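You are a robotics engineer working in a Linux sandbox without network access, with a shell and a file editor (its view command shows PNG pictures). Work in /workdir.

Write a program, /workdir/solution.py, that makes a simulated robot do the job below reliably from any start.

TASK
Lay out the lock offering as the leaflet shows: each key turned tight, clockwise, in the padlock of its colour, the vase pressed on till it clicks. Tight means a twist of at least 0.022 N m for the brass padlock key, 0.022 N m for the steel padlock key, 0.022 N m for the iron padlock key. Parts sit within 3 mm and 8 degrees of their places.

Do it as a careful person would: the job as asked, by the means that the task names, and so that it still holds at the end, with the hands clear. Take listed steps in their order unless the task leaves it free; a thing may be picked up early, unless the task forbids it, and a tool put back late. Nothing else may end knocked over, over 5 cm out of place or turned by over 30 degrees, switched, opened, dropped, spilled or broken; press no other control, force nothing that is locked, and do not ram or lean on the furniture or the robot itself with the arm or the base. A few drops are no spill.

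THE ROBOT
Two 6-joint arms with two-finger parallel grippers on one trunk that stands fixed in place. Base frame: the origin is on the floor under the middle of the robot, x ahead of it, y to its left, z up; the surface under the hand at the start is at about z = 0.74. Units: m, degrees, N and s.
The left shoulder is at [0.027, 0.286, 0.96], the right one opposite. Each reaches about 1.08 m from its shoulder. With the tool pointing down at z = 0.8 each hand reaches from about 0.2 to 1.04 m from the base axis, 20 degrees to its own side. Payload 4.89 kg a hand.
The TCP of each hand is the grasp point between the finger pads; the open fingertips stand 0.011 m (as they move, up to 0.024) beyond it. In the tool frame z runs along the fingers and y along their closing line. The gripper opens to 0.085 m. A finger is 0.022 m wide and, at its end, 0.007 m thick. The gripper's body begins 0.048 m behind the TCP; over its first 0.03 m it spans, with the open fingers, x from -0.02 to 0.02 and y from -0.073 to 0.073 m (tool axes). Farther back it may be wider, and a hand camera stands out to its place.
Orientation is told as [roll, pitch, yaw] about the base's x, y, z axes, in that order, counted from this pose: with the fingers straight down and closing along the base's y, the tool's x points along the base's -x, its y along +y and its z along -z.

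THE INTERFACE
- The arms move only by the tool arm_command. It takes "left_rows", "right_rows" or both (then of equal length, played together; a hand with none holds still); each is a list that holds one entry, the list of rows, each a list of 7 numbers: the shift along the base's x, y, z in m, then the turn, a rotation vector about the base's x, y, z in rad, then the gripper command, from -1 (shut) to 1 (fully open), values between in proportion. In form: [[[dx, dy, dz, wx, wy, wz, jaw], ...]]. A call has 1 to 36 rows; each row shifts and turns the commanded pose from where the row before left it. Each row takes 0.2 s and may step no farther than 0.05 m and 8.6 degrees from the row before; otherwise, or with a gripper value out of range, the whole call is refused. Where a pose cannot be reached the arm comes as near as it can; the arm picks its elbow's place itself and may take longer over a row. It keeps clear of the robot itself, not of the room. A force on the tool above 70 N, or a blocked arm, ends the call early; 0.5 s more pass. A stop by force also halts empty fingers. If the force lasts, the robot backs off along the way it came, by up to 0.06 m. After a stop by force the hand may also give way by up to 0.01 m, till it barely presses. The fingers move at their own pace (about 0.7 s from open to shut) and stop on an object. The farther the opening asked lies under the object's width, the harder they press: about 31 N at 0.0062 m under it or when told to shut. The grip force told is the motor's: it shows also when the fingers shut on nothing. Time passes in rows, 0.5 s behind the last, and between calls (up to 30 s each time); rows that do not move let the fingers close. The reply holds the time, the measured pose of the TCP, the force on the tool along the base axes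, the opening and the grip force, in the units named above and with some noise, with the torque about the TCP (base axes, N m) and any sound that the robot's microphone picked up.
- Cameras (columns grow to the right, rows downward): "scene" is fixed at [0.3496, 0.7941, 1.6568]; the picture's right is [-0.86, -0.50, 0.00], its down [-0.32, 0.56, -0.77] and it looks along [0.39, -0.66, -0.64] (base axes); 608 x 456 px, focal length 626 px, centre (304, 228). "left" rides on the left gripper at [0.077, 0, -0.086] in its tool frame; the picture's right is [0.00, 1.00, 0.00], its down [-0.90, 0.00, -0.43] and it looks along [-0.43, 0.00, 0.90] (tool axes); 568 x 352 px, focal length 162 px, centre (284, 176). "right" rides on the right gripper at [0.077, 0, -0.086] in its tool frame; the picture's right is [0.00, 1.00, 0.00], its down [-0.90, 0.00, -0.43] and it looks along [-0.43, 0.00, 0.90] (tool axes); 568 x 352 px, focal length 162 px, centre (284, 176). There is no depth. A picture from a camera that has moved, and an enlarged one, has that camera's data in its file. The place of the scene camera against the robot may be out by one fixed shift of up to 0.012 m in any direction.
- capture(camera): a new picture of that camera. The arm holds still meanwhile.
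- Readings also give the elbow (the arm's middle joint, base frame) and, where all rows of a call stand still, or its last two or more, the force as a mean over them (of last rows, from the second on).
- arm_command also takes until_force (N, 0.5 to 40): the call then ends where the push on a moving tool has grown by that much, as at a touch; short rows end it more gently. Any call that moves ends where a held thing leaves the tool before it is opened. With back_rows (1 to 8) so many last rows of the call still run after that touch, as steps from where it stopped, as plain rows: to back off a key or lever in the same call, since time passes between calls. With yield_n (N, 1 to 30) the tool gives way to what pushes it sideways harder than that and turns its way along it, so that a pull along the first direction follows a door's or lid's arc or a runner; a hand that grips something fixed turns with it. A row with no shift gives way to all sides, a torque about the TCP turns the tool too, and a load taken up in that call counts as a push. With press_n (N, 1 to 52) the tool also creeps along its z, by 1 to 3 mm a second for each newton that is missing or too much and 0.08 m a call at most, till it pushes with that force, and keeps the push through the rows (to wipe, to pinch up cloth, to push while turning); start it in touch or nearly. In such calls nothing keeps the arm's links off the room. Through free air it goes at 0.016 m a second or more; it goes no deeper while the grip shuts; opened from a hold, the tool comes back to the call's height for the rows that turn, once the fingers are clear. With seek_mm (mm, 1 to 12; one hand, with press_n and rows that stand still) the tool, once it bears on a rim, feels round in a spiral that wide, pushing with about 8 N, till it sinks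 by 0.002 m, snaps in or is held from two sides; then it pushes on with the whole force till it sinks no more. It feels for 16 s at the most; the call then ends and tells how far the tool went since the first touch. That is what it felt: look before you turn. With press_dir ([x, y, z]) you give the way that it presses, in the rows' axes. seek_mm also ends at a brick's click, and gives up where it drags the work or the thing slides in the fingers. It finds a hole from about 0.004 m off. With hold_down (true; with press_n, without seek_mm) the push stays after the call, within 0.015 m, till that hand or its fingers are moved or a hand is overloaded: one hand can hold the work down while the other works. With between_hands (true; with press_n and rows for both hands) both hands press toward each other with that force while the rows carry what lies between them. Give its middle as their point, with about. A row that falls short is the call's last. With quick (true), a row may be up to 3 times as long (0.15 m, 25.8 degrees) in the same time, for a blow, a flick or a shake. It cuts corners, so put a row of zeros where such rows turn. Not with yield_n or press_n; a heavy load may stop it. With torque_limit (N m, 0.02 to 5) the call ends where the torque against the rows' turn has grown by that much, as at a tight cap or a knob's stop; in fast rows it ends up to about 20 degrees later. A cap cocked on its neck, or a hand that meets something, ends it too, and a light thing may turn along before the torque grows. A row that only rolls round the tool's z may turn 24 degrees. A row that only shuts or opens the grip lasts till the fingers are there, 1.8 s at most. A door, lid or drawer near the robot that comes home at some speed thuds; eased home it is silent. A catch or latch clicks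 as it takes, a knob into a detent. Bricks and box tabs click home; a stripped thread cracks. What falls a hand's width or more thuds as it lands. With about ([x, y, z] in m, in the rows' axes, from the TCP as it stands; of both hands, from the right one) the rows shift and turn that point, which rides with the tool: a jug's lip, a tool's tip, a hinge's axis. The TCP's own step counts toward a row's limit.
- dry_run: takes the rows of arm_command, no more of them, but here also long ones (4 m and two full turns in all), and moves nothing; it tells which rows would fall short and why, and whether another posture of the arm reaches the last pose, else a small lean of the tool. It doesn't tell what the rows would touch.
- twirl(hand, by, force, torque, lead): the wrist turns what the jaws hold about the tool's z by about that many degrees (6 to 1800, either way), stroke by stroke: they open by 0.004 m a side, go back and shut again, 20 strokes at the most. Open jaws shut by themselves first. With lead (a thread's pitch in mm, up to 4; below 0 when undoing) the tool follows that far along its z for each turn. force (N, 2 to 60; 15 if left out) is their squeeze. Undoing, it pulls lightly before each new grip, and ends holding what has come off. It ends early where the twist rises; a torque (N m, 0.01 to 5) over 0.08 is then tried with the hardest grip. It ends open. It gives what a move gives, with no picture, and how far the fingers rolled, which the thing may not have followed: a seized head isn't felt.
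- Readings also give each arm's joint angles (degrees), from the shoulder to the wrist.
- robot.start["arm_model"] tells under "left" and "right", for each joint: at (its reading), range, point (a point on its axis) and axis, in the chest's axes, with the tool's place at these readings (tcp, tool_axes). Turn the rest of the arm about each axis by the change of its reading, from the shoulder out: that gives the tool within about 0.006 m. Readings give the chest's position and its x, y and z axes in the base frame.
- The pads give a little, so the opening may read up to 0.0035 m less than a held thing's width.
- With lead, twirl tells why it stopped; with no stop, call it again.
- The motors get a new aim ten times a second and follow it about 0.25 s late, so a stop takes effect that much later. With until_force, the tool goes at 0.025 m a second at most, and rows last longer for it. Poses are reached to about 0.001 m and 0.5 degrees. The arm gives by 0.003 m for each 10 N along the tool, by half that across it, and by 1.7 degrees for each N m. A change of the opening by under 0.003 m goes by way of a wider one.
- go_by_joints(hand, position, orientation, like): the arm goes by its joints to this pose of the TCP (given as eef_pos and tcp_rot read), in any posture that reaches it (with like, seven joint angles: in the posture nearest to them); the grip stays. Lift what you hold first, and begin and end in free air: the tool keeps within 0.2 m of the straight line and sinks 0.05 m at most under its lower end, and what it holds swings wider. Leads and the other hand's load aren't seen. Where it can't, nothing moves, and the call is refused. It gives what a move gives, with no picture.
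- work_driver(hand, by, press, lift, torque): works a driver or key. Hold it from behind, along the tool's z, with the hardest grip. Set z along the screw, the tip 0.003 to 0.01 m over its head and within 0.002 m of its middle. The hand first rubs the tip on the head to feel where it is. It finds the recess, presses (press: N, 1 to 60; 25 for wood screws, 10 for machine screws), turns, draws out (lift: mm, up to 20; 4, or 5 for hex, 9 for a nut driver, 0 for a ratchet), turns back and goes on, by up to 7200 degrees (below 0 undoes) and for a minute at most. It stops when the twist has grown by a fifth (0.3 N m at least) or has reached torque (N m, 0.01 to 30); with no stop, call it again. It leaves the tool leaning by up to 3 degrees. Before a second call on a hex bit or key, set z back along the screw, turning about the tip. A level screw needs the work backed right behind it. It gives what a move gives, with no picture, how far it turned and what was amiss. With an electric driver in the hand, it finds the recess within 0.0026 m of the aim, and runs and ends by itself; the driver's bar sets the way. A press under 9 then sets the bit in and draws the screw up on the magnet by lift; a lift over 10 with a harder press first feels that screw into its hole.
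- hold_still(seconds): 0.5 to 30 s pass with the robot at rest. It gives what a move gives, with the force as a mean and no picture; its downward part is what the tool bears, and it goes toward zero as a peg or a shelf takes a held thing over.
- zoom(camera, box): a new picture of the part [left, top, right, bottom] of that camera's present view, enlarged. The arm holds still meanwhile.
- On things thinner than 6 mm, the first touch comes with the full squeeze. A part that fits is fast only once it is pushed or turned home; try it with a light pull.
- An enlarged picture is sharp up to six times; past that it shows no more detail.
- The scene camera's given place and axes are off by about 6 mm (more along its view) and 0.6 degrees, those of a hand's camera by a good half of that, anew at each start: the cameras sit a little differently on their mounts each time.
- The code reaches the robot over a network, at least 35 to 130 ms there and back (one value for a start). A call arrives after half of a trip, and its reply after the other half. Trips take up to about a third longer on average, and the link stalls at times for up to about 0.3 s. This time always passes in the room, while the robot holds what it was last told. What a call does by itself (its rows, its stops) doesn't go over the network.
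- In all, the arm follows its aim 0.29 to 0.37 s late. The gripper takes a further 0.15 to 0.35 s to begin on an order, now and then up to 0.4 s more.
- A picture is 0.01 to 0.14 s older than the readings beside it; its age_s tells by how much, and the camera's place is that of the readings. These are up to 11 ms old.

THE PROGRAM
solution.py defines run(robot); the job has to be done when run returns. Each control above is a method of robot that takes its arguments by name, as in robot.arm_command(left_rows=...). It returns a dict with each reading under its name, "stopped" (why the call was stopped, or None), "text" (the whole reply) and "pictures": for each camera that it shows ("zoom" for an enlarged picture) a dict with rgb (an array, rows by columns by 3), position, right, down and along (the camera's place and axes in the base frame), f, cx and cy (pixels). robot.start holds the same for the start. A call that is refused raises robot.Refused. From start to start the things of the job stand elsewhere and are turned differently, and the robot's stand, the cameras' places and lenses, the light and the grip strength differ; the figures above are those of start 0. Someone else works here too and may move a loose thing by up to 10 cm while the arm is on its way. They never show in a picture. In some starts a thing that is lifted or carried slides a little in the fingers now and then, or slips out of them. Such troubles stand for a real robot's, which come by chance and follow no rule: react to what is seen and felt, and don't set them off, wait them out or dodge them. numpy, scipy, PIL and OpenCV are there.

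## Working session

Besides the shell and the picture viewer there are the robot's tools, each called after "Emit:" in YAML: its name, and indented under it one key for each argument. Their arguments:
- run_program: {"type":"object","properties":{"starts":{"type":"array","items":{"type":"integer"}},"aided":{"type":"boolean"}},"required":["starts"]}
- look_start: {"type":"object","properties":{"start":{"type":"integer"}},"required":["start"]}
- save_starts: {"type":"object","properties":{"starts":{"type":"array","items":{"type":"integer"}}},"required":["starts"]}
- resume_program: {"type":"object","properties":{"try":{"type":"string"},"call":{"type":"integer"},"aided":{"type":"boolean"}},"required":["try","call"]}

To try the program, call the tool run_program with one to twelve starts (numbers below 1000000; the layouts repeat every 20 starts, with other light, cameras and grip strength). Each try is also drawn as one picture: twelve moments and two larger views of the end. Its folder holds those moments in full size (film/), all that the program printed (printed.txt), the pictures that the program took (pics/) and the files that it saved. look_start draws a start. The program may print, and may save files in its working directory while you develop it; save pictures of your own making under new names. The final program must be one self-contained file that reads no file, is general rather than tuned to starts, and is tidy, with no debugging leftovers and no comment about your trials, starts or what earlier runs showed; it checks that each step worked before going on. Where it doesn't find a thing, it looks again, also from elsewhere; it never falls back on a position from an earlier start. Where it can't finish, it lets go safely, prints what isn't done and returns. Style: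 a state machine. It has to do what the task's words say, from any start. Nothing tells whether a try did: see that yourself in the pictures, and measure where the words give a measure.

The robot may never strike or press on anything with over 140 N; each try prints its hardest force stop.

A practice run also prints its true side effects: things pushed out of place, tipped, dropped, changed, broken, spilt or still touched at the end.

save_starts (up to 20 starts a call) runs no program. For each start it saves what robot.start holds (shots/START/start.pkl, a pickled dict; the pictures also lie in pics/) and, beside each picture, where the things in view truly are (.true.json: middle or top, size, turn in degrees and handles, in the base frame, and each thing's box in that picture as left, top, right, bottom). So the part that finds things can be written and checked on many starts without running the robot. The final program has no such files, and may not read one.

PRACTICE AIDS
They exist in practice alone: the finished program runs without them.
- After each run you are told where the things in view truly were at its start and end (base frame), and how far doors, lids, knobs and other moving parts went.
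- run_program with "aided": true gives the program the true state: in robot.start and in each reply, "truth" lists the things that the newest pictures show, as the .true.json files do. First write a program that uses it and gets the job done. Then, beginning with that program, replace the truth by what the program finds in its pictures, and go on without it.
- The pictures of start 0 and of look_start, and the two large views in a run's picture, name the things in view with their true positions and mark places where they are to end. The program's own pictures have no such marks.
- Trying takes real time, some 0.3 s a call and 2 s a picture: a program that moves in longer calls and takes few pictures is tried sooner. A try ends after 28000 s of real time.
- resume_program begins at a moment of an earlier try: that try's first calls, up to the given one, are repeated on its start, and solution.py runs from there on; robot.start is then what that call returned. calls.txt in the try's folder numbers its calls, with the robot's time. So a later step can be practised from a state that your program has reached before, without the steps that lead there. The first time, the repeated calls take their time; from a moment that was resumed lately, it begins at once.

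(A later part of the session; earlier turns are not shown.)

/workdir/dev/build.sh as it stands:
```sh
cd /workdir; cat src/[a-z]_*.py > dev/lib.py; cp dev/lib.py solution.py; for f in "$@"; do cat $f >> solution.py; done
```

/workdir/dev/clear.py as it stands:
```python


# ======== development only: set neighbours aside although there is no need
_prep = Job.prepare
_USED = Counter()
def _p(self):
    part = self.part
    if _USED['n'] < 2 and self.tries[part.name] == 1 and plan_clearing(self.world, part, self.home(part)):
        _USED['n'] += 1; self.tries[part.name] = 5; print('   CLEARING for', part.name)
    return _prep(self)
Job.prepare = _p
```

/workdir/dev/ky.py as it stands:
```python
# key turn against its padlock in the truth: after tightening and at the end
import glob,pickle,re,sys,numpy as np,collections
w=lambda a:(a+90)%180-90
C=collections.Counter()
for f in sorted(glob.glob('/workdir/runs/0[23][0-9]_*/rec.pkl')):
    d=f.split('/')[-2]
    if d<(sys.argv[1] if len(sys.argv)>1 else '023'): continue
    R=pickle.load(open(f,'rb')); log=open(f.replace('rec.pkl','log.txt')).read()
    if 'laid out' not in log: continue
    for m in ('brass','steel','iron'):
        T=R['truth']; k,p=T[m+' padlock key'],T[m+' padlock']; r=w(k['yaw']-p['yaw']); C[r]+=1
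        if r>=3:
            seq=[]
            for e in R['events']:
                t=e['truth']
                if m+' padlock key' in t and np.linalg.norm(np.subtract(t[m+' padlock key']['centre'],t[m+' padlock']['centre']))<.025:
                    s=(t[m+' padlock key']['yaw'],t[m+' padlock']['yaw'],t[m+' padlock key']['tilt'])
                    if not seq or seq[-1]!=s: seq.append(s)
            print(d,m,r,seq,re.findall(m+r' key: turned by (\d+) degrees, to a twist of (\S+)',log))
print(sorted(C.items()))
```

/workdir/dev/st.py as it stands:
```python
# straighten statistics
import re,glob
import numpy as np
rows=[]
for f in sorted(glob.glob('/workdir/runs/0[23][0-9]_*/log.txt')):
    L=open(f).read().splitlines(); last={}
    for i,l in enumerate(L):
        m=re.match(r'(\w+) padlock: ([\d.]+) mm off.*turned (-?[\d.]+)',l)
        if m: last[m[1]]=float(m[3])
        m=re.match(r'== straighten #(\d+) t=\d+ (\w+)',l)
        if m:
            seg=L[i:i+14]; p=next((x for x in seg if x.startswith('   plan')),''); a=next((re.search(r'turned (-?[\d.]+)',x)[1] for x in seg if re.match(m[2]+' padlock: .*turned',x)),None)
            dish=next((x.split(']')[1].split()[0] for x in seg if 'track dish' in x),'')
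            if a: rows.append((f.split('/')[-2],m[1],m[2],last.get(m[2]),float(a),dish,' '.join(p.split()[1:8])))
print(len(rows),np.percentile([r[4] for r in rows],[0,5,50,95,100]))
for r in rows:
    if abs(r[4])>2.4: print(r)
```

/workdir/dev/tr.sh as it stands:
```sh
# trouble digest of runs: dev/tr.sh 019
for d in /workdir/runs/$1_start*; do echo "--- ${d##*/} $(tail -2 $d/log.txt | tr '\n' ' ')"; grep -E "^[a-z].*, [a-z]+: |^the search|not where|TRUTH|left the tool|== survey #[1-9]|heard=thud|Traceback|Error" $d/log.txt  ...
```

Emit:
run_program:
  starts: [239,234,222,228,229,230,233,236,224,225,226,227]
  aided: true

```text
start 239: the program ran to its end; ended at 1214 s after 644 calls; force stops 0; side effects: none; picture: runs/033_start239/film.png
truly, at the start (base frame, m): copper lock dish middle [0.735, -0.035, 0.769], turned -90.0 degrees; brass padlock middle [0.527, -0.001, 0.749], turned -4.0 degrees; steel padlock middle [0.692, 0.142, 0.758], turned -141.0 degrees; iron padlock middle [0.517, 0.095, 0.749], turned 44.0 degrees; kumkum cup middle [0.812, -0.353, 0.754], turned -15.0 degrees; turmeric cup middle [0.739, -0.367, 0.754], turned -7.0 degrees; rice cup middle [0.526, -0.092, 0.754], turned -86.0 degrees; pink rose middle [0.582, -0.09, 0.766], turned 105.0 degrees; brass padlock key middle [0.827, -0.23, 0.775], turned -90.0 degrees; steel padlock key middle [0.827, -0.275, 0.775], turned -90.0 degrees; iron padlock key middle [0.827, -0.185, 0.775], turned -90.0 degrees; brass bud vase middle [0.902, -0.323, 0.761], turned 118.0 degrees; blue felt board middle [0.735, -0.035, 0.754], turned -90.0 degrees
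truly, at the end (base frame, m): copper lock dish middle [0.735, -0.034, 0.769], turned -90.0 degrees; brass padlock middle [0.793, -0.035, 0.776], turned -1.0 degrees; steel padlock middle [0.706, 0.015, 0.776], turned 121.0 degrees; iron padlock middle [0.707, -0.084, 0.776], turned -121.0 degrees; kumkum cup middle [0.767, 0.02, 0.781], turned -1.0 degrees; turmeric cup middle [0.766, -0.089, 0.781], turned -8.0 degrees; rice cup middle [0.672, -0.034, 0.781], turned -86.0 degrees; pink rose middle [0.736, -0.034, 0.817], turned 71.0 degrees; brass padlock key middle [0.783, -0.035, 0.795], turned -179.0 degrees; steel padlock key middle [0.711, 0.007, 0.795], turned 122.0 degrees; iron padlock key middle [0.712, -0.075, 0.795], turned 60.0 degrees; brass bud vase middle [0.735, -0.034, 0.792], turned 117.0 degrees
The lock offering is laid out. calls 643 t 1214 cpu 101

start 234: the program ran to its end; ended at 1319 s after 708 calls; force stops 0; side effects: none; picture: runs/033_start234/film.png
truly, at the start (base frame, m): copper lock dish middle [0.735, 0.065, 0.769], turned -90.0 degrees; brass padlock middle [0.768, 0.248, 0.758], turned -99.0 degrees; steel padlock middle [0.693, 0.382, 0.749], turned 2.0 degrees; iron padlock middle [0.675, 0.27, 0.758], turned -91.0 degrees; kumkum cup middle [0.794, -0.248, 0.754], turned -77.0 degrees; turmeric cup middle [0.562, -0.266, 0.754], turned -71.0 degrees; rice cup middle [0.574, -0.114, 0.754], turned -92.0 degrees; pink rose middle [0.565, -0.197, 0.766], turned -169.0 degrees; brass padlock key middle [0.827, -0.13, 0.775], turned -90.0 degrees; steel padlock key middle [0.827, -0.175, 0.775], turned -90.0 degrees; iron padlock key middle [0.827, -0.085, 0.775], turned -90.0 degrees; brass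 bud vase middle [0.729, -0.249, 0.761], turned 166.0 degrees; blue felt board middle [0.735, 0.065, 0.754], turned -90.0 degrees
truly, at the end (base frame, m): copper lock dish middle [0.734, 0.065, 0.769], turned -90.0 degrees; brass padlock middle [0.791, 0.065, 0.776], turned 0.0 degrees; steel padlock middle [0.705, 0.114, 0.776], turned 120.0 degrees; iron padlock middle [0.705, 0.015, 0.776], turned -119.0 degrees; kumkum cup middle [0.766, 0.119, 0.781], turned -77.0 degrees; turmeric cup middle [0.765, 0.01, 0.781], turned -70.0 degrees; rice cup middle [0.671, 0.064, 0.781], turned -108.0 degrees; pink rose middle [0.734, 0.065, 0.817], turned -160.0 degrees; brass padlock key middle [0.781, 0.065, 0.795], turned -1.0 degrees; steel padlock key middle [0.71, 0.106, 0.795], turned 120.0 degrees; iron padlock key middle [0.71, 0.024, 0.795], turned 62.0 degrees; brass bud vase middle [0.734, 0.065, 0.792], turned 171.0 degrees
The lock offering is laid out. calls 707 t 1319 cpu 90

start 222: the program ran to its end; ended at 1205 s after 671 calls; force stops 0; side effects: none; picture: runs/033_start222/film.png
truly, at the start (base frame, m): copper lock dish middle [0.64, 0.026, 0.769], turned -91.0 degrees; brass padlock middle [0.58, 0.201, 0.758], turned -6.0 degrees; steel padlock middle [0.724, 0.293, 0.759], turned -139.0 degrees; iron padlock middle [0.441, 0.136, 0.749], turned -56.0 degrees; kumkum cup middle [0.606, -0.146, 0.763], turned -18.0 degrees; turmeric cup middle [0.376, -0.16, 0.754], turned -155.0 degrees; rice cup middle [0.524, -0.316, 0.754], turned -95.0 degrees; pink rose middle [0.458, 0.061, 0.766], turned 17.0 degrees; brass padlock key middle [0.728, -0.171, 0.775], turned -91.0 degrees; steel padlock key middle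 [0.727, -0.216, 0.775], turned -91.0 degrees; iron padlock key middle [0.729, -0.126, 0.775], turned -91.0 degrees; brass bud vase middle [0.406, -0.003, 0.761], turned -90.0 degrees; blue felt board middle [0.64, 0.026, 0.754], turned -91.0 degrees
truly, at the end (base frame, m): copper lock dish middle [0.641, 0.026, 0.769], turned -92.0 degrees; brass padlock middle [0.698, 0.024, 0.776], turned 0.0 degrees; steel padlock middle [0.614, 0.076, 0.776], turned 119.0 degrees; iron padlock middle [0.61, -0.022, 0.776], turned -122.0 degrees; kumkum cup middle [0.674, 0.08, 0.781], turned -21.0 degrees; turmeric cup middle [0.67, -0.03, 0.781], turned -158.0 degrees; rice cup middle [0.578, 0.028, 0.781], turned -62.0 degrees; pink rose middle [0.641, 0.026, 0.817], turned 6.0 degrees; brass padlock key middle [0.688, 0.024, 0.795], turned -1.0 degrees; steel padlock key middle [0.618, 0.067, 0.795], turned 117.0 degrees; iron padlock key middle [0.616, -0.014, 0.795], turned 59.0 degrees; brass bud vase middle [0.641, 0.026, 0.792], turned -93.0 degrees
The lock offering is laid out. calls 670 t 1205 cpu 97

start 228: the program ran to its end; ended at 1274 s after 658 calls; force stops 0; side effects: none; picture: runs/033_start228/film.png
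truly, at the start (base frame, m): copper lock dish middle [0.785, 0.015, 0.769], turned -90.0 degrees; brass padlock middle [0.783, 0.246, 0.758], turned 107.0 degrees; steel padlock middle [0.61, 0.095, 0.749], turned 56.0 degrees; iron padlock middle [0.554, -0.004, 0.749], turned -176.0 degrees; kumkum cup middle [0.779, -0.197, 0.763], turned 19.0 degrees; turmeric cup middle [0.661, -0.303, 0.754], turned 59.0 degrees; rice cup middle [0.621, -0.137, 0.754], turned -90.0 degrees; pink rose middle [0.628, 0.01, 0.766], turned 119.0 degrees; brass padlock key middle [0.877, -0.18, 0.775], turned -90.0 degrees; steel padlock key middle [0.877, -0.225, 0.775], turned -90.0 degrees; iron padlock key middle [0.877, -0.135, 0.775], turned -90.0 degrees; brass bud vase middle [0.557, -0.251, 0.761], turned 85.0 degrees
truly, at the end (base frame, m): copper lock dish middle [0.786, 0.015, 0.769], turned -90.0 degrees; brass padlock middle [0.843, 0.015, 0.776], turned -1.0 degrees; steel padlock middle [0.758, 0.064, 0.776], turned 122.0 degrees; iron padlock middle [0.758, -0.034, 0.776], turned -120.0 degrees; kumkum cup middle [0.818, 0.07, 0.781], turned 63.0 degrees; turmeric cup middle [0.817, -0.039, 0.781], turned 60.0 degrees; rice cup middle [0.723, 0.015, 0.781], turned -87.0 degrees; pink rose middle [0.787, 0.015, 0.817], turned 114.0 degrees; brass padlock key middle [0.833, 0.015, 0.795], turned 179.0 degrees; steel padlock key middle [0.763, 0.056, 0.795], turned 123.0 degrees; iron padlock key middle [0.763, -0.026, 0.795], turned 60.0 degrees; brass bud vase middle [0.786, 0.015, 0.792], turned 85.0 degrees
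The lock offering is laid out. calls 657 t 1274 cpu 77

start 229: the program ran to its end; ended at 1087 s after 606 calls; force stops 0; side effects: none; picture: runs/033_start229/film.png
truly, at the start (base frame, m): copper lock dish middle [0.635, 0.015, 0.769], turned -90.0 degrees; brass padlock middle [0.753, 0.241, 0.758], turned 105.0 degrees; steel padlock middle [0.662, 0.264, 0.758], turned 166.0 degrees; iron padlock middle [0.56, 0.215, 0.758], turned 116.0 degrees; kumkum cup middle [0.528, -0.273, 0.754], turned 3.0 degrees; turmeric cup middle [0.668, -0.16, 0.763], turned -14.0 degrees; rice cup middle [0.491, 0.095, 0.754], turned 179.0 degrees; pink rose middle [0.453, -0.191, 0.766], turned 13.0 degrees; brass padlock key middle [0.727, -0.18, 0.775], turned -90.0 degrees; steel padlock key middle [0.727, -0.225, 0.775], turned -90.0 degrees; iron padlock key middle [0.727, -0.135, 0.775], turned -90.0 degrees; brass bud vase middle [0.465, -0.085, 0.761], turned -108.0 degrees; lock offering leaflet middle [0.902, 0.103, 0.873], turned -87.0 degrees; blue felt board middle [0.635, 0.015, 0.754], turned -90.0 degrees
truly, at the end (base frame, m): copper lock dish middle [0.637, 0.015, 0.769], turned -91.0 degrees; brass padlock middle [0.694, 0.014, 0.776], turned -1.0 degrees; steel padlock middle [0.61, 0.065, 0.776], turned 122.0 degrees; iron padlock middle [0.608, -0.034, 0.776], turned -121.0 degrees; kumkum cup middle [0.669, 0.069, 0.781], turned 3.0 degrees; turmeric cup middle [0.667, -0.04, 0.781], turned 1.0 degrees; rice cup middle [0.574, 0.016, 0.781], turned 177.0 degrees; pink rose middle [0.636, 0.015, 0.817], turned 1.0 degrees; brass padlock key middle [0.684, 0.015, 0.795], turned 180.0 degrees; steel padlock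 key middle [0.615, 0.056, 0.795], turned 121.0 degrees; iron padlock key middle [0.613, -0.025, 0.795], turned 59.0 degrees; brass bud vase middle [0.637, 0.015, 0.792], turned -108.0 degrees
The lock offering is laid out. calls 605 t 1086 cpu 75

start 230: the program ran to its end; ended at 1172 s after 626 calls; force stops 0; side effects: none; picture: runs/033_start230/film.png
truly, at the start (base frame, m): copper lock dish middle [0.685, 0.065, 0.769], turned -90.0 degrees; brass padlock middle [0.533, 0.314, 0.751], turned -178.0 degrees; steel padlock middle [0.67, 0.319, 0.758], turned 81.0 degrees; iron padlock middle [0.487, 0.108, 0.749], turned -139.0 degrees; kumkum cup middle [0.717, -0.279, 0.754], turned -108.0 degrees; turmeric cup middle [0.617, -0.234, 0.754], turned -1.0 degrees; rice cup middle [0.929, -0.232, 0.754], turned -72.0 degrees; pink rose middle [0.828, -0.196, 0.766], turned -159.0 degrees; brass padlock key middle [0.777, -0.13, 0.775], turned -90.0 degrees; steel padlock key middle [0.777, -0.175, 0.775], turned -90.0 degrees; iron padlock key middle [0.777, -0.085, 0.775], turned -90.0 degrees; brass bud vase middle [0.543, -0.139, 0.761], turned 0.0 degrees; blue felt board middle [0.685, 0.065, 0.754], turned -90.0 degrees
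truly, at the end (base frame, m): copper lock dish middle [0.684, 0.066, 0.769], turned -90.0 degrees; brass padlock middle [0.741, 0.065, 0.776], turned -1.0 degrees; steel padlock middle [0.656, 0.116, 0.776], turned 120.0 degrees; iron padlock middle [0.656, 0.016, 0.776], turned -120.0 degrees; kumkum cup middle [0.717, 0.12, 0.781], turned -108.0 degrees; turmeric cup middle [0.716, 0.011, 0.781], turned -114.0 degrees; rice cup middle [0.622, 0.066, 0.781], turned -71.0 degrees; pink rose middle [0.684, 0.067, 0.817], turned -104.0 degrees; brass padlock key middle [0.731, 0.065, 0.795], turned -179.0 degrees; steel padlock key middle [0.661, 0.107, 0.795], turned 120.0 degrees; iron padlock key middle [0.661, 0.025, 0.795], turned 61.0 degrees; brass bud vase middle [0.684, 0.066, 0.792], turned 0.0 degrees
The lock offering is laid out. calls 625 t 1172 cpu 102

start 233: the program ran to its end; ended at 1185 s after 610 calls; force stops 0; side effects: none; picture: runs/033_start233/film.png
truly, at the start (base frame, m): copper lock dish middle [0.835, 0.065, 0.769], turned -90.0 degrees; brass padlock middle [0.915, 0.277, 0.758], turned 41.0 degrees; steel padlock middle [0.597, 0.128, 0.749], turned 79.0 degrees; iron padlock middle [0.573, 0.017, 0.749], turned -124.0 degrees; kumkum cup middle [0.865, -0.253, 0.754], turned 26.0 degrees; turmeric cup middle [0.803, -0.178, 0.763], turned 25.0 degrees; rice cup middle [0.727, -0.142, 0.763], turned -9.0 degrees; pink rose middle [0.802, -0.257, 0.766], turned -151.0 degrees; brass padlock key middle [0.927, -0.13, 0.775], turned -90.0 degrees; steel padlock key middle [0.927, -0.175, 0.775], turned -90.0 degrees; iron padlock key middle [0.927, -0.085, 0.775], turned -90.0 degrees; brass bud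 vase middle [1.066, -0.2, 0.761], turned 96.0 degrees; blue felt board middle [0.835, 0.065, 0.754], turned -90.0 degrees
truly, at the end (base frame, m): copper lock dish middle [0.835, 0.065, 0.769], turned -90.0 degrees; brass padlock middle [0.892, 0.064, 0.776], turned 0.0 degrees; steel padlock middle [0.807, 0.114, 0.776], turned 121.0 degrees; iron padlock middle [0.806, 0.015, 0.776], turned -120.0 degrees; kumkum cup middle [0.866, 0.119, 0.781], turned 130.0 degrees; turmeric cup middle [0.866, 0.01, 0.781], turned 88.0 degrees; rice cup middle [0.772, 0.064, 0.781], turned -9.0 degrees; pink rose middle [0.835, 0.065, 0.817], turned -118.0 degrees; brass padlock key middle [0.882, 0.064, 0.795], turned -2.0 degrees; steel padlock key middle [0.812, 0.105, 0.795], turned 120.0 degrees; iron padlock key middle [0.811, 0.024, 0.795], turned 60.0 degrees; brass bud vase middle [0.835, 0.065, 0.792], turned 140.0 degrees
The lock offering is laid out. calls 609 t 1185 cpu 102

start 236: the program ran to its end; ended at 1156 s after 605 calls; force stops 0; side effects: none; picture: runs/033_start236/film.png
truly, at the start (base frame, m): copper lock dish middle [0.685, -0.035, 0.769], turned -90.0 degrees; brass padlock middle [0.659, 0.163, 0.758], turned -139.0 degrees; steel padlock middle [0.581, 0.23, 0.758], turned 100.0 degrees; iron padlock middle [0.79, 0.221, 0.758], turned -171.0 degrees; kumkum cup middle [0.432, -0.153, 0.754], turned -89.0 degrees; turmeric cup middle [0.9, -0.285, 0.754], turned -103.0 degrees; rice cup middle [0.706, -0.34, 0.754], turned 69.0 degrees; pink rose middle [0.644, -0.356, 0.766], turned -40.0 degrees; brass padlock key middle [0.777, -0.23, 0.775], turned -90.0 degrees; steel padlock key middle [0.777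, -0.275, 0.775], turned -90.0 degrees; iron padlock key middle [0.777, -0.185, 0.775], turned -90.0 degrees; brass bud vase middle [0.531, -0.045, 0.761], turned -59.0 degrees; blue felt board middle [0.685, -0.035, 0.754], turned -90.0 degrees
truly, at the end (base frame, m): copper lock dish middle [0.686, -0.035, 0.769], turned -91.0 degrees; brass padlock middle [0.743, -0.035, 0.776], turned 0.0 degrees; steel padlock middle [0.658, 0.014, 0.776], turned 120.0 degrees; iron padlock middle [0.657, -0.083, 0.776], turned -121.0 degrees; kumkum cup middle [0.718, 0.02, 0.781], turned -75.0 degrees; turmeric cup middle [0.716, -0.09, 0.781], turned -104.0 degrees; rice cup middle [0.622, -0.034, 0.781], turned 69.0 degrees; pink rose middle [0.686, -0.036, 0.817], turned 125.0 degrees; brass padlock key middle [0.733, -0.035, 0.795], turned -1.0 degrees; steel padlock key middle [0.663, 0.006, 0.795], turned 119.0 degrees; iron padlock key middle [0.662, -0.075, 0.795], turned 59.0 degrees; brass bud vase middle [0.686, -0.035, 0.792], turned -59.0 degrees
The lock offering is laid out. calls 604 t 1156 cpu 102

start 224: the program ran to its end; ended at 1392 s after 778 calls; force stops 0; side effects: none; picture: runs/033_start224/film.png
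truly, at the start (base frame, m): copper lock dish middle [0.8, 0.069, 0.769], turned -90.0 degrees; brass padlock middle [0.861, 0.35, 0.755], turned -48.0 degrees; steel padlock middle [0.702, 0.297, 0.758], turned -50.0 degrees; iron padlock middle [0.586, 0.062, 0.749], turned 176.0 degrees; kumkum cup middle [0.955, -0.194, 0.754], turned 112.0 degrees; turmeric cup middle [0.734, -0.234, 0.754], turned -6.0 degrees; rice cup middle [0.563, -0.234, 0.754], turned 150.0 degrees; pink rose middle [0.672, -0.117, 0.775], turned 88.0 degrees; brass padlock key middle [0.891, -0.126, 0.775], turned -90.0 degrees; steel padlock key middle [0.891, -0.171, 0.775], turned -90.0 degrees; iron padlock key middle [0.891, -0.081, 0.775], turned -90.0 degrees; brass bud vase middle [0.787, -0.256, 0.761], turned 131.0 degrees; blue felt board middle [0.8, 0.069, 0.754], turned -90.0 degrees
truly, at the end (base frame, m): copper lock dish middle [0.799, 0.071, 0.769], turned -91.0 degrees; brass padlock middle [0.855, 0.069, 0.776], turned -1.0 degrees; steel padlock middle [0.77, 0.12, 0.776], turned 120.0 degrees; iron padlock middle [0.77, 0.021, 0.776], turned -120.0 degrees; kumkum cup middle [0.831, 0.124, 0.781], turned 72.0 degrees; turmeric cup middle [0.829, 0.016, 0.781], turned -47.0 degrees; rice cup middle [0.736, 0.071, 0.781], turned 150.0 degrees; pink rose middle [0.799, 0.07, 0.817], turned 85.0 degrees; brass padlock key middle [0.845, 0.07, 0.795], turned 0.0 degrees; steel padlock key middle [0.775, 0.112, 0.795], turned 119.0 degrees; iron padlock key middle [0.774, 0.03, 0.795], turned 61.0 degrees; brass bud vase middle [0.799, 0.071, 0.792], turned 129.0 degrees
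The lock offering is laid out. calls 777 t 1392 cpu 94

start 225: the program ran to its end; ended at 1116 s after 597 calls; force stops 0; side effects: none; picture: runs/033_start225/film.png
truly, at the start (base frame, m): copper lock dish middle [0.74, -0.078, 0.769], turned -90.0 degrees; brass padlock middle [0.53, 0.05, 0.749], turned 115.0 degrees; steel padlock middle [0.743, 0.151, 0.758], turned -131.0 degrees; iron padlock middle [0.663, 0.156, 0.758], turned -121.0 degrees; kumkum cup middle [0.668, -0.28, 0.763], turned -175.0 degrees; turmeric cup middle [0.56, -0.238, 0.754], turned -164.0 degrees; rice cup middle [0.658, -0.379, 0.754], turned -152.0 degrees; pink rose middle [0.54, -0.101, 0.766], turned 153.0 degrees; brass padlock key middle [0.833, -0.272, 0.775], turned -90.0 degrees; steel padlock key middle [0.834, -0.317, 0.775], turned -90.0 degrees; iron padlock key middle [0.833, -0.227, 0.775], turned -90.0 degrees; brass bud vase middle [0.809, -0.397, 0.761], turned -8.0 degrees; blue felt board middle [0.74, -0.078, 0.754], turned -90.0 degrees
truly, at the end (base frame, m): copper lock dish middle [0.74, -0.078, 0.769], turned -90.0 degrees; brass padlock middle [0.797, -0.079, 0.776], turned 1.0 degrees; steel padlock middle [0.713, -0.03, 0.776], turned 119.0 degrees; iron padlock middle [0.711, -0.128, 0.776], turned -119.0 degrees; kumkum cup middle [0.772, -0.024, 0.781], turned -176.0 degrees; turmeric cup middle [0.772, -0.133, 0.781], turned -165.0 degrees; rice cup middle [0.678, -0.079, 0.781], turned -154.0 degrees; pink rose middle [0.741, -0.079, 0.817], turned 156.0 degrees; brass padlock key middle [0.788, -0.079, 0.795], turned -179.0 degrees; steel padlock key middle [0.717, -0.038, 0.795], turned 117.0 degrees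; iron padlock key middle [0.716, -0.119, 0.795], turned 61.0 degrees; brass bud vase middle [0.74, -0.078, 0.792], turned -8.0 degrees
The lock offering is laid out. calls 596 t 1116 cpu 79

start 226: the program ran to its end; ended at 1203 s after 671 calls; force stops 0; side effects: none; picture: runs/033_start226/film.png
truly, at the start (base frame, m): copper lock dish middle [0.835, -0.035, 0.769], turned -90.0 degrees; brass padlock middle [0.733, 0.172, 0.758], turned 99.0 degrees; steel padlock middle [0.813, 0.146, 0.758], turned 110.0 degrees; iron padlock middle [0.788, 0.247, 0.754], turned 7.0 degrees; kumkum cup middle [0.762, -0.295, 0.763], turned -157.0 degrees; turmeric cup middle [0.656, -0.23, 0.754], turned -153.0 degrees; rice cup middle [0.744, -0.357, 0.754], turned -141.0 degrees; pink rose middle [1.011, -0.307, 0.766], turned -23.0 degrees; brass padlock key middle [0.927, -0.23, 0.775], turned -90.0 degrees; steel padlock key middle [0.927, -0.275, 0.775], turned -90.0 degrees; iron padlock key middle [0.927, -0.185, 0.775], turned -90.0 degrees; brass bud vase middle [0.891, -0.256, 0.769], turned 101.0 degrees; blue felt board middle [0.835, -0.035, 0.754], turned -90.0 degrees
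truly, at the end (base frame, m): copper lock dish middle [0.835, -0.034, 0.769], turned -90.0 degrees; brass padlock middle [0.892, -0.034, 0.776], turned 1.0 degrees; steel padlock middle [0.807, 0.016, 0.776], turned 122.0 degrees; iron padlock middle [0.806, -0.084, 0.776], turned -119.0 degrees; kumkum cup middle [0.867, 0.02, 0.781], turned 128.0 degrees; turmeric cup middle [0.866, -0.089, 0.781], turned -154.0 degrees; rice cup middle [0.771, -0.034, 0.781], turned -141.0 degrees; pink rose middle [0.834, -0.035, 0.817], turned -23.0 degrees; brass padlock key middle [0.882, -0.034, 0.795], turned -179.0 degrees; steel padlock key middle [0.812, 0.007, 0.795], turned 122.0 degrees; iron padlock key middle [0.811, -0.075, 0.795], turned 61.0 degrees; brass bud vase middle [0.835, -0.034, 0.792], turned 100.0 degrees
The lock offering is laid out. calls 670 t 1203 cpu 76

start 227: the program ran to its end; ended at 1244 s after 684 calls; force stops 0; side effects: none; picture: runs/033_start227/film.png
truly, at the start (base frame, m): copper lock dish middle [0.78, 0.126, 0.769], turned -92.0 degrees; brass padlock middle [0.877, 0.313, 0.758], turned -7.0 degrees; steel padlock middle [0.778, 0.309, 0.758], turned 116.0 degrees; iron padlock middle [0.647, 0.32, 0.756], turned -30.0 degrees; kumkum cup middle [0.744, -0.247, 0.754], turned -75.0 degrees; turmeric cup middle [0.81, -0.06, 0.763], turned 15.0 degrees; rice cup middle [0.597, 0.141, 0.754], turned -45.0 degrees; pink rose middle [0.699, -0.136, 0.775], turned 164.0 degrees; brass padlock key middle [0.866, -0.072, 0.775], turned -92.0 degrees; steel padlock key middle [0.865, -0.117, 0.775], turned -92.0 degrees; iron padlock key middle [0.867, -0.027, 0.775], turned -92.0 degrees; brass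 bud vase middle [0.817, -0.212, 0.761], turned 47.0 degrees; blue felt board middle [0.78, 0.126, 0.754], turned -92.0 degrees
truly, at the end (base frame, m): copper lock dish middle [0.78, 0.127, 0.769], turned -92.0 degrees; brass padlock middle [0.837, 0.125, 0.776], turned -3.0 degrees; steel padlock middle [0.753, 0.177, 0.776], turned 120.0 degrees; iron padlock middle [0.749, 0.079, 0.776], turned -122.0 degrees; kumkum cup middle [0.813, 0.181, 0.781], turned -62.0 degrees; turmeric cup middle [0.81, 0.072, 0.781], turned 13.0 degrees; rice cup middle [0.717, 0.129, 0.781], turned -48.0 degrees; pink rose middle [0.781, 0.126, 0.817], turned 169.0 degrees; brass padlock key middle [0.827, 0.125, 0.795], turned 179.0 degrees; steel padlock key middle [0.758, 0.169, 0.795], turned 120.0 degrees; iron padlock key middle [0.755, 0.087, 0.795], turned 59.0 degrees; brass bud vase middle [0.78, 0.127, 0.792], turned 120.0 degrees
The lock offering is laid out. calls 683 t 1244 cpu 79
```

```bash
cd /workdir; sh dev/build.sh; sh dev/tr.sh 033 10 130; grep -c CLEARING runs/033*/log.txt | grep -v ":0"; cd dev; python3 ky.py 032; python3 st.py | tail -4
```

```text
--- 033_start222 The lock offering is laid out. calls 670 t 1205 cpu 97 
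      1    TRUTH iron padlock [0.442, 0.135, 0.749] y-56.0 t0 -> [0.433, 0.16, 0.749] y-39.0 t0
      1    #121 stop=stopped in row 10 (right hand): the held thing left the tool; the commanded heard=None F=[0.7, 0.2, 0.4] M=[-0.01, 0.
      1 iron padlock, pick: it slipped out of the fingers
      1    #548 stop=stopped in row 10 (right hand): the held thing left the tool; the commanded heard=None F=[0.3, 0.0, 0.1] M=[0.02, -0.
      1 rice cup, pick: it slipped out of the fingers
--- 033_start224 The lock offering is laid out. calls 777 t 1392 cpu 94 
      1    TRUTH kumkum cup [0.955, -0.194, 0.825] y111.0 t85 -> [0.446, 0.059, 0.822] y38.0 t81
--- 033_start225 The lock offering is laid out. calls 596 t 1116 cpu 79 
      1    #84 stop=stopped in row 10 (left hand): the held thing left the tool; the commanded  heard=None F=[-0.7, 0.2, 0.6] M=[0.0, 0.06
      1 iron padlock, pick: it slipped out of the fingers
      1    #155 stop=stopped in row 10 (right hand): the held thing left the tool; the commanded heard=None F=[0.3, 0.1, -0.5] M=[0.0, 0.0
      1 brass padlock, pick: it slipped out of the fingers
--- 033_start226 The lock offering is laid out. calls 670 t 1203 cpu 76 
--- 033_start227 The lock offering is laid out. calls 683 t 1244 cpu 79 
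--- 033_start228 The lock offering is laid out. calls 657 t 1274 cpu 77 
      1    TRUTH brass bud vase [0.557, -0.251, 0.761] y85.0 t0 -> [0.535, -0.183, 0.761] y85.0 t0
      1 vase, pick: the fingers closed to 0.0 mm
      1 vase: not where it was
      1 == survey #564 t=1089 vase
--- 033_start229 The lock offering is laid out. calls 605 t 1086 cpu 75 
--- 033_start230 The lock offering is laid out. calls 625 t 1172 cpu 102 
--- 033_start233 The lock offering is laid out. calls 609 t 1185 cpu 102 
--- 033_start234 The lock offering is laid out. calls 707 t 1319 cpu 90 
      1 == survey #82 t=201 
--- 033_start236 The lock offering is laid out. calls 604 t 1156 cpu 102 
--- 033_start239 The lock offering is laid out. calls 643 t 1214 cpu 101 
runs/033_start224/log.txt:1
runs/033_start226/log.txt:1
runs/033_start227/log.txt:1
runs/033_start229/log.txt:1
runs/033_start230/log.txt:1
runs/033_start233/log.txt:1
runs/033_start236/log.txt:1
runs/033_start239/log.txt:1
[(-2.0, 4), (-1.0, 7), (0.0, 19), (1.0, 16), (2.0, 8)]
('020_start2', '385', 'iron', -6.1, 2.9, '0.0', 'left cost 0.8 hold 14.5,4,0.0,40 lean 0')
('023_start18', '202', 'iron', -3.9, 6.3, '-0.0', 'left cost 0.4 hold 13,4.5,0.0,40 lean 0')
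('023_start18', '224', 'iron', 6.3, -3.6, '-0.0', 'left cost 0.2 hold 13,4.5,0.0,40 lean 0')
('023_start18', '246', 'iron', -3.6, 7.0, '0.0', 'left cost 0.4 hold 13,4.5,0.0,40 lean 0')
```

```bash
cd /workdir && wc -l solution.py && md5sum solution.py && ls dev | head -80 && grep -n "truth\|open(" solution.py | head
```

```text
2280 solution.py
966a98ecc1fa999961c6c857e80386cf  solution.py
base0.py
base1.py
build.sh
cal0.py
cases.pkl
chaos.py
clean_029.py
clear.py
collect.py
dig.py
dm.py
ds.py
e10.py
e11.py
e12.py
e2.py
e3.py
e4.py
e5.py
e6.py
e7.py
e8.py
e9.py
ed.py
faces.pkl
found.pkl
hg.py
keysonly.py
ky.py
lib.py
lint.py
loads.py
meas.py
meas2.py
mkresume.py
mont.py
opt.py
ortho0.py
r1.py
r10.py
r11.py
r2.py
r3.py
r4.py
r5.py
r6.py
r7.py
r8.py
r9.py
reach.py
rec.py
resume.py
spy.py
src_v1
st.py
story.py
t1.py
t10.py
t2.py
t3.py
t4.py
t5.py
t6.py
t7.py
t8.py
t9.py
tr.sh
unaided.py
x9.npy
```

Emit:
run_program:
  starts: [240,241,242,243,244,245,246,247,248,249,250,251]

```text
start 240: the program ran to its end; ended at 1409 s after 759 calls; force stops 0; side effects: none; picture: runs/034_start240/film.png
truly, at the start (base frame, m): copper lock dish middle [0.835, -0.035, 0.769], turned -90.0 degrees; brass padlock middle [0.918, 0.134, 0.758], turned 70.0 degrees; steel padlock middle [0.701, 0.124, 0.757], turned -80.0 degrees; iron padlock middle [0.747, 0.222, 0.758], turned -75.0 degrees; kumkum cup middle [0.995, -0.28, 0.754], turned 68.0 degrees; turmeric cup middle [0.604, -0.13, 0.754], turned -28.0 degrees; rice cup middle [0.709, -0.384, 0.754], turned 26.0 degrees; pink rose middle [0.681, 0.011, 0.766], turned 67.0 degrees; brass padlock key middle [0.927, -0.23, 0.775], turned -90.0 degrees; steel padlock key middle [0.927, -0.275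, 0.775], turned -90.0 degrees; iron padlock key middle [0.927, -0.185, 0.775], turned -90.0 degrees; brass bud vase middle [0.619, -0.196, 0.761], turned 20.0 degrees
truly, at the end (base frame, m): copper lock dish middle [0.835, -0.035, 0.769], turned -90.0 degrees; brass padlock middle [0.891, -0.035, 0.776], turned 0.0 degrees; steel padlock middle [0.806, 0.014, 0.776], turned 121.0 degrees; iron padlock middle [0.806, -0.084, 0.776], turned -119.0 degrees; kumkum cup middle [0.866, 0.02, 0.781], turned -55.0 degrees; turmeric cup middle [0.866, -0.09, 0.781], turned -17.0 degrees; rice cup middle [0.773, -0.035, 0.781], turned 27.0 degrees; pink rose middle [0.835, -0.035, 0.817], turned 81.0 degrees; brass padlock key middle [0.882, -0.035, 0.795], turned -180.0 degrees; steel padlock key middle [0.811, 0.005, 0.795], turned 121.0 degrees; iron padlock key middle [0.811, -0.076, 0.795], turned 60.0 degrees; brass bud vase middle [0.835, -0.035, 0.792], turned 20.0 degrees
iron padlock: 0.7 mm off, -0.2 mm up, tilted 0.8, turned 0.2
brass padlock: 0.3 mm off, -0.6 mm up, tilted 0.3, turned 0.2
steel padlock: 0.3 mm off, -0.4 mm up, tilted 0.2, turned 0.6
steel key: 0.2 mm off, 0.3 mm up, tilted 2.2, turned 0.5
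steel key: turned by 188 degrees, to a twist of 0.075 N m
steel key: 0.4 mm off, -0.2 mm up, tilted 2.1, turned 2.1
steel padlock: 0.4 mm off, -0.6 mm up, tilted 0.3, turned -6.3
steel padlock: 0.7 mm off, -0.5 mm up, tilted 0.5, turned 0.5
brass key: 0.2 mm off, 0.6 mm up, tilted 1.2, turned 0.5
brass key: turned by 78 degrees, to a twist of 0.008 N m
brass key: 0.1 mm off, 1.2 mm up, tilted 2.2, turned -72.0
brass key: turned by 110 degrees, to a twist of 0.074 N m
brass key: 0.4 mm off, 0.0 mm up, tilted 2.0, turned -0.5
brass padlock: 0.7 mm off, -0.8 mm up, tilted 0.2, turned -5.8
brass padlock: 0.7 mm off, -0.3 mm up, tilted 1.1, turned -0.3
iron key: 0.3 mm off, -0.1 mm up, tilted 2.1, turned 0.2
iron key: turned by 189 degrees, to a twist of 0.070 N m
iron key: 0.1 mm off, -0.4 mm up, tilted 1.7, turned -0.0
iron padlock: 0.3 mm off, -0.4 mm up, tilted 0.6, turned -6.0
iron padlock: 0.6 mm off, -0.3 mm up, tilted 0.6, turned 0.7
turmeric cup: 0.6 mm off, -0.4 mm up, tilted 2.0, turned 0.0
rice cup: 0.3 mm off, -0.0 mm up, tilted 1.1, turned 0.0
kumkum cup, pick: it slipped out of the fingers
kumkum cup: 0.9 mm off, -0.4 mm up, tilted 1.2, turned 0.0
vase: 0.1 mm off, -0.1 mm up, tilted 0.4, turned 0.0
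rose: 0.3 mm off, 0.5 mm up, tilted 3.7, turned 0.0
The lock offering is laid out.

start 241: the program ran to its end; ended at 1162 s after 593 calls; force stops 0; side effects: none; picture: runs/034_start241/film.png
truly, at the start (base frame, m): copper lock dish middle [0.711, -0.014, 0.769], turned 90.0 degrees; brass padlock middle [0.787, 0.207, 0.758], turned -129.0 degrees; steel padlock middle [0.668, 0.22, 0.758], turned 67.0 degrees; iron padlock middle [0.481, 0.027, 0.749], turned -148.0 degrees; kumkum cup middle [0.652, -0.222, 0.763], turned -99.0 degrees; turmeric cup middle [0.477, -0.038, 0.754], turned 177.0 degrees; rice cup middle [0.952, -0.27, 0.754], turned 141.0 degrees; pink rose middle [0.637, -0.335, 0.766], turned -168.0 degrees; brass padlock key middle [0.777, -0.23, 0.775], turned -90.0 degrees; steel padlock key middle [0.777, -0.275, 0.775], turned -90.0 degrees; iron padlock key middle [0.777, -0.185, 0.775], turned -90.0 degrees; brass bud vase middle [0.568, 0.12, 0.769], turned 80.0 degrees; blue felt board middle [0.685, -0.035, 0.754], turned -90.0 degrees
truly, at the end (base frame, m): copper lock dish middle [0.711, -0.014, 0.769], turned 90.0 degrees; brass padlock middle [0.655, -0.014, 0.776], turned -179.0 degrees; steel padlock middle [0.74, -0.063, 0.776], turned -59.0 degrees; iron padlock middle [0.739, 0.035, 0.776], turned 61.0 degrees; kumkum cup middle [0.679, -0.069, 0.781], turned -99.0 degrees; turmeric cup middle [0.68, 0.041, 0.781], turned 176.0 degrees; rice cup middle [0.774, -0.013, 0.781], turned 156.0 degrees; pink rose middle [0.71, -0.014, 0.817], turned -170.0 degrees; brass padlock key middle [0.664, -0.014, 0.795], turned -179.0 degrees; steel padlock key middle [0.735, -0.055, 0.795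], turned 121.0 degrees; iron padlock key middle [0.734, 0.027, 0.795], turned 61.0 degrees; brass bud vase middle [0.711, -0.014, 0.792], turned 80.0 degrees
iron padlock: 0.1 mm off, -0.4 mm up, tilted 0.4, turned -0.3
brass padlock: 0.6 mm off, -0.3 mm up, tilted 0.3, turned 0.1
steel padlock: 0.4 mm off, -0.5 mm up, tilted 0.1, turned -0.4
steel key: 0.2 mm off, 0.8 mm up, tilted 1.9, turned -0.3
steel key: turned by 187 degrees, to a twist of 0.078 N m
steel key: 0.1 mm off, 0.2 mm up, tilted 1.6, turned -0.1
steel padlock: 0.5 mm off, -0.6 mm up, tilted 0.0, turned -6.4
steel padlock: 0.6 mm off, -0.6 mm up, tilted 0.1, turned 0.5
brass key: 0.1 mm off, 0.8 mm up, tilted 0.1, turned -3.9
brass key: turned by 184 degrees, to a twist of 0.095 N m
brass key: 0.1 mm off, 0.2 mm up, tilted 0.5, turned -0.6
brass padlock: 0.8 mm off, -0.4 mm up, tilted 0.2, turned -6.4
brass padlock: 0.8 mm off, -0.3 mm up, tilted 1.3, turned 0.0
iron key: 0.7 mm off, 0.5 mm up, tilted 2.3, turned -1.0
iron key: turned by 185 degrees, to a twist of 0.065 N m
iron key: 0.1 mm off, 0.2 mm up, tilted 1.7, turned -0.0
iron padlock: 0.8 mm off, -0.6 mm up, tilted 0.4, turned -6.2
iron padlock: 0.4 mm off, -0.7 mm up, tilted 0.3, turned 0.7
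kumkum cup: 0.7 mm off, -0.1 mm up, tilted 1.5, turned 0.0
turmeric cup: 0.1 mm off, -0.3 mm up, tilted 2.4, turned 0.0
rice cup: 0.6 mm off, -0.4 mm up, tilted 0.8, turned 0.0
vase: 0.2 mm off, -0.3 mm up, tilted 0.8, turned 0.0
rose: 1.3 mm off, 0.3 mm up, tilted 4.8, turned 0.0
The lock offering is laid out.

start 242: the program ran to its end; ended at 1076 s after 581 calls; force stops 0; side effects: none; picture: runs/034_start242/film.png
truly, at the start (base frame, m): copper lock dish middle [0.64, 0.026, 0.769], turned -91.0 degrees; brass padlock middle [0.58, 0.201, 0.758], turned -6.0 degrees; steel padlock middle [0.724, 0.293, 0.759], turned -139.0 degrees; iron padlock middle [0.441, 0.136, 0.749], turned -56.0 degrees; kumkum cup middle [0.606, -0.146, 0.763], turned -18.0 degrees; turmeric cup middle [0.376, -0.16, 0.754], turned -155.0 degrees; rice cup middle [0.524, -0.316, 0.754], turned -95.0 degrees; pink rose middle [0.458, 0.061, 0.766], turned 17.0 degrees; brass padlock key middle [0.728, -0.171, 0.775], turned -91.0 degrees; steel padlock key middle [0.727, -0.216, 0.775], turned -91.0 degrees; iron padlock key middle [0.729, -0.126, 0.775], turned -91.0 degrees; brass bud vase middle [0.406, -0.003, 0.761], turned -90.0 degrees; blue felt board middle [0.64, 0.026, 0.754], turned -91.0 degrees; lock offering leaflet middle [0.903, -0.027, 0.873], turned -92.0 degrees
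truly, at the end (base frame, m): copper lock dish middle [0.64, 0.026, 0.769], turned -91.0 degrees; brass padlock middle [0.697, 0.025, 0.776], turned -1.0 degrees; steel padlock middle [0.613, 0.076, 0.776], turned 119.0 degrees; iron padlock middle [0.61, -0.022, 0.776], turned -121.0 degrees; kumkum cup middle [0.673, 0.08, 0.781], turned -19.0 degrees; turmeric cup middle [0.67, -0.029, 0.781], turned -155.0 degrees; rice cup middle [0.578, 0.027, 0.781], turned -95.0 degrees; pink rose middle [0.64, 0.026, 0.817], turned -9.0 degrees; brass padlock key middle [0.687, 0.025, 0.795], turned 0.0 degrees; steel padlock key middle [0.618, 0.067, 0.795], turned 120.0 degrees; iron padlock key middle [0.615, -0.014, 0.795], turned 59.0 degrees; brass bud vase middle [0.64, 0.026, 0.792], turned -91.0 degrees
brass padlock: 0.9 mm off, -0.3 mm up, tilted 1.8, turned 0.6
iron padlock: 0.7 mm off, -0.4 mm up, tilted 2.1, turned 0.7
steel padlock: 0.3 mm off, -0.3 mm up, tilted 0.6, turned -0.4
steel key: 0.4 mm off, 0.6 mm up, tilted 0.9, turned 1.2
steel key: turned by 188 degrees, to a twist of 0.127 N m
steel key: 0.3 mm off, 0.5 mm up, tilted 2.1, turned 0.4
steel padlock: 0.5 mm off, -0.3 mm up, tilted 0.5, turned -6.8
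steel padlock: 0.2 mm off, -0.1 mm up, tilted 0.1, turned 0.3
brass key: 0.2 mm off, 0.4 mm up, tilted 4.1, turned -0.1
brass key: turned by 185 degrees, to a twist of 0.075 N m
brass key: 0.3 mm off, 0.1 mm up, tilted 3.7, turned 0.3
brass padlock: 1.0 mm off, -0.5 mm up, tilted 1.3, turned -4.5
brass padlock: 0.6 mm off, -0.6 mm up, tilted 2.5, turned 1.2
iron key: 0.5 mm off, 0.1 mm up, tilted 3.1, turned -0.2
iron key: turned by 186 degrees, to a twist of 0.085 N m
iron key: 0.5 mm off, 0.0 mm up, tilted 2.9, turned -0.1
iron padlock: 0.5 mm off, -0.4 mm up, tilted 1.4, turned -5.3
iron padlock: 0.5 mm off, -0.4 mm up, tilted 1.3, turned 0.6
kumkum cup: 0.4 mm off, -0.0 mm up, tilted 2.3, turned 0.0
turmeric cup: 0.9 mm off, -0.4 mm up, tilted 1.7, turned 0.0
rice cup: 0.4 mm off, -0.3 mm up, tilted 2.3, turned 0.0
vase: 0.1 mm off, -0.2 mm up, tilted 0.8, turned 0.0
rose: 0.4 mm off, 0.4 mm up, tilted 7.4, turned 0.0
The lock offering is laid out.

start 243: the program ran to its end; ended at 1019 s after 562 calls; force stops 0; side effects: none; picture: runs/034_start243/film.png
truly, at the start (base frame, m): copper lock dish middle [0.685, 0.115, 0.769], turned -90.0 degrees; brass padlock middle [0.8, 0.286, 0.758], turned 110.0 degrees; steel padlock middle [0.531, 0.342, 0.751], turned 179.0 degrees; iron padlock middle [0.709, 0.407, 0.749], turned -8.0 degrees; kumkum cup middle [0.456, 0.069, 0.754], turned -177.0 degrees; turmeric cup middle [0.703, -0.257, 0.754], turned 93.0 degrees; rice cup middle [0.423, -0.038, 0.754], turned 147.0 degrees; pink rose middle [0.626, -0.185, 0.766], turned -60.0 degrees; brass padlock key middle [0.777, -0.08, 0.775], turned -90.0 degrees; steel padlock key middle [0.777, -0.125, 0.775], turned -90.0 degrees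; iron padlock key middle [0.777, -0.035, 0.775], turned -90.0 degrees; brass bud vase middle [0.76, -0.212, 0.761], turned 65.0 degrees; blue felt board middle [0.685, 0.115, 0.754], turned -90.0 degrees
truly, at the end (base frame, m): copper lock dish middle [0.685, 0.115, 0.769], turned -90.0 degrees; brass padlock middle [0.742, 0.115, 0.776], turned 1.0 degrees; steel padlock middle [0.657, 0.164, 0.776], turned 121.0 degrees; iron padlock middle [0.657, 0.066, 0.776], turned -120.0 degrees; kumkum cup middle [0.716, 0.17, 0.781], turned -178.0 degrees; turmeric cup middle [0.716, 0.061, 0.781], turned 93.0 degrees; rice cup middle [0.622, 0.116, 0.781], turned 147.0 degrees; pink rose middle [0.686, 0.116, 0.817], turned -67.0 degrees; brass padlock key middle [0.732, 0.115, 0.795], turned -178.0 degrees; steel padlock key middle [0.662, 0.155, 0.795], turned 119.0 degrees; iron padlock key middle [0.662, 0.074, 0.795], turned 60.0 degrees; brass bud vase middle [0.685, 0.115, 0.792], turned 65.0 degrees
steel padlock: 0.5 mm off, -0.6 mm up, tilted 0.3, turned -0.4
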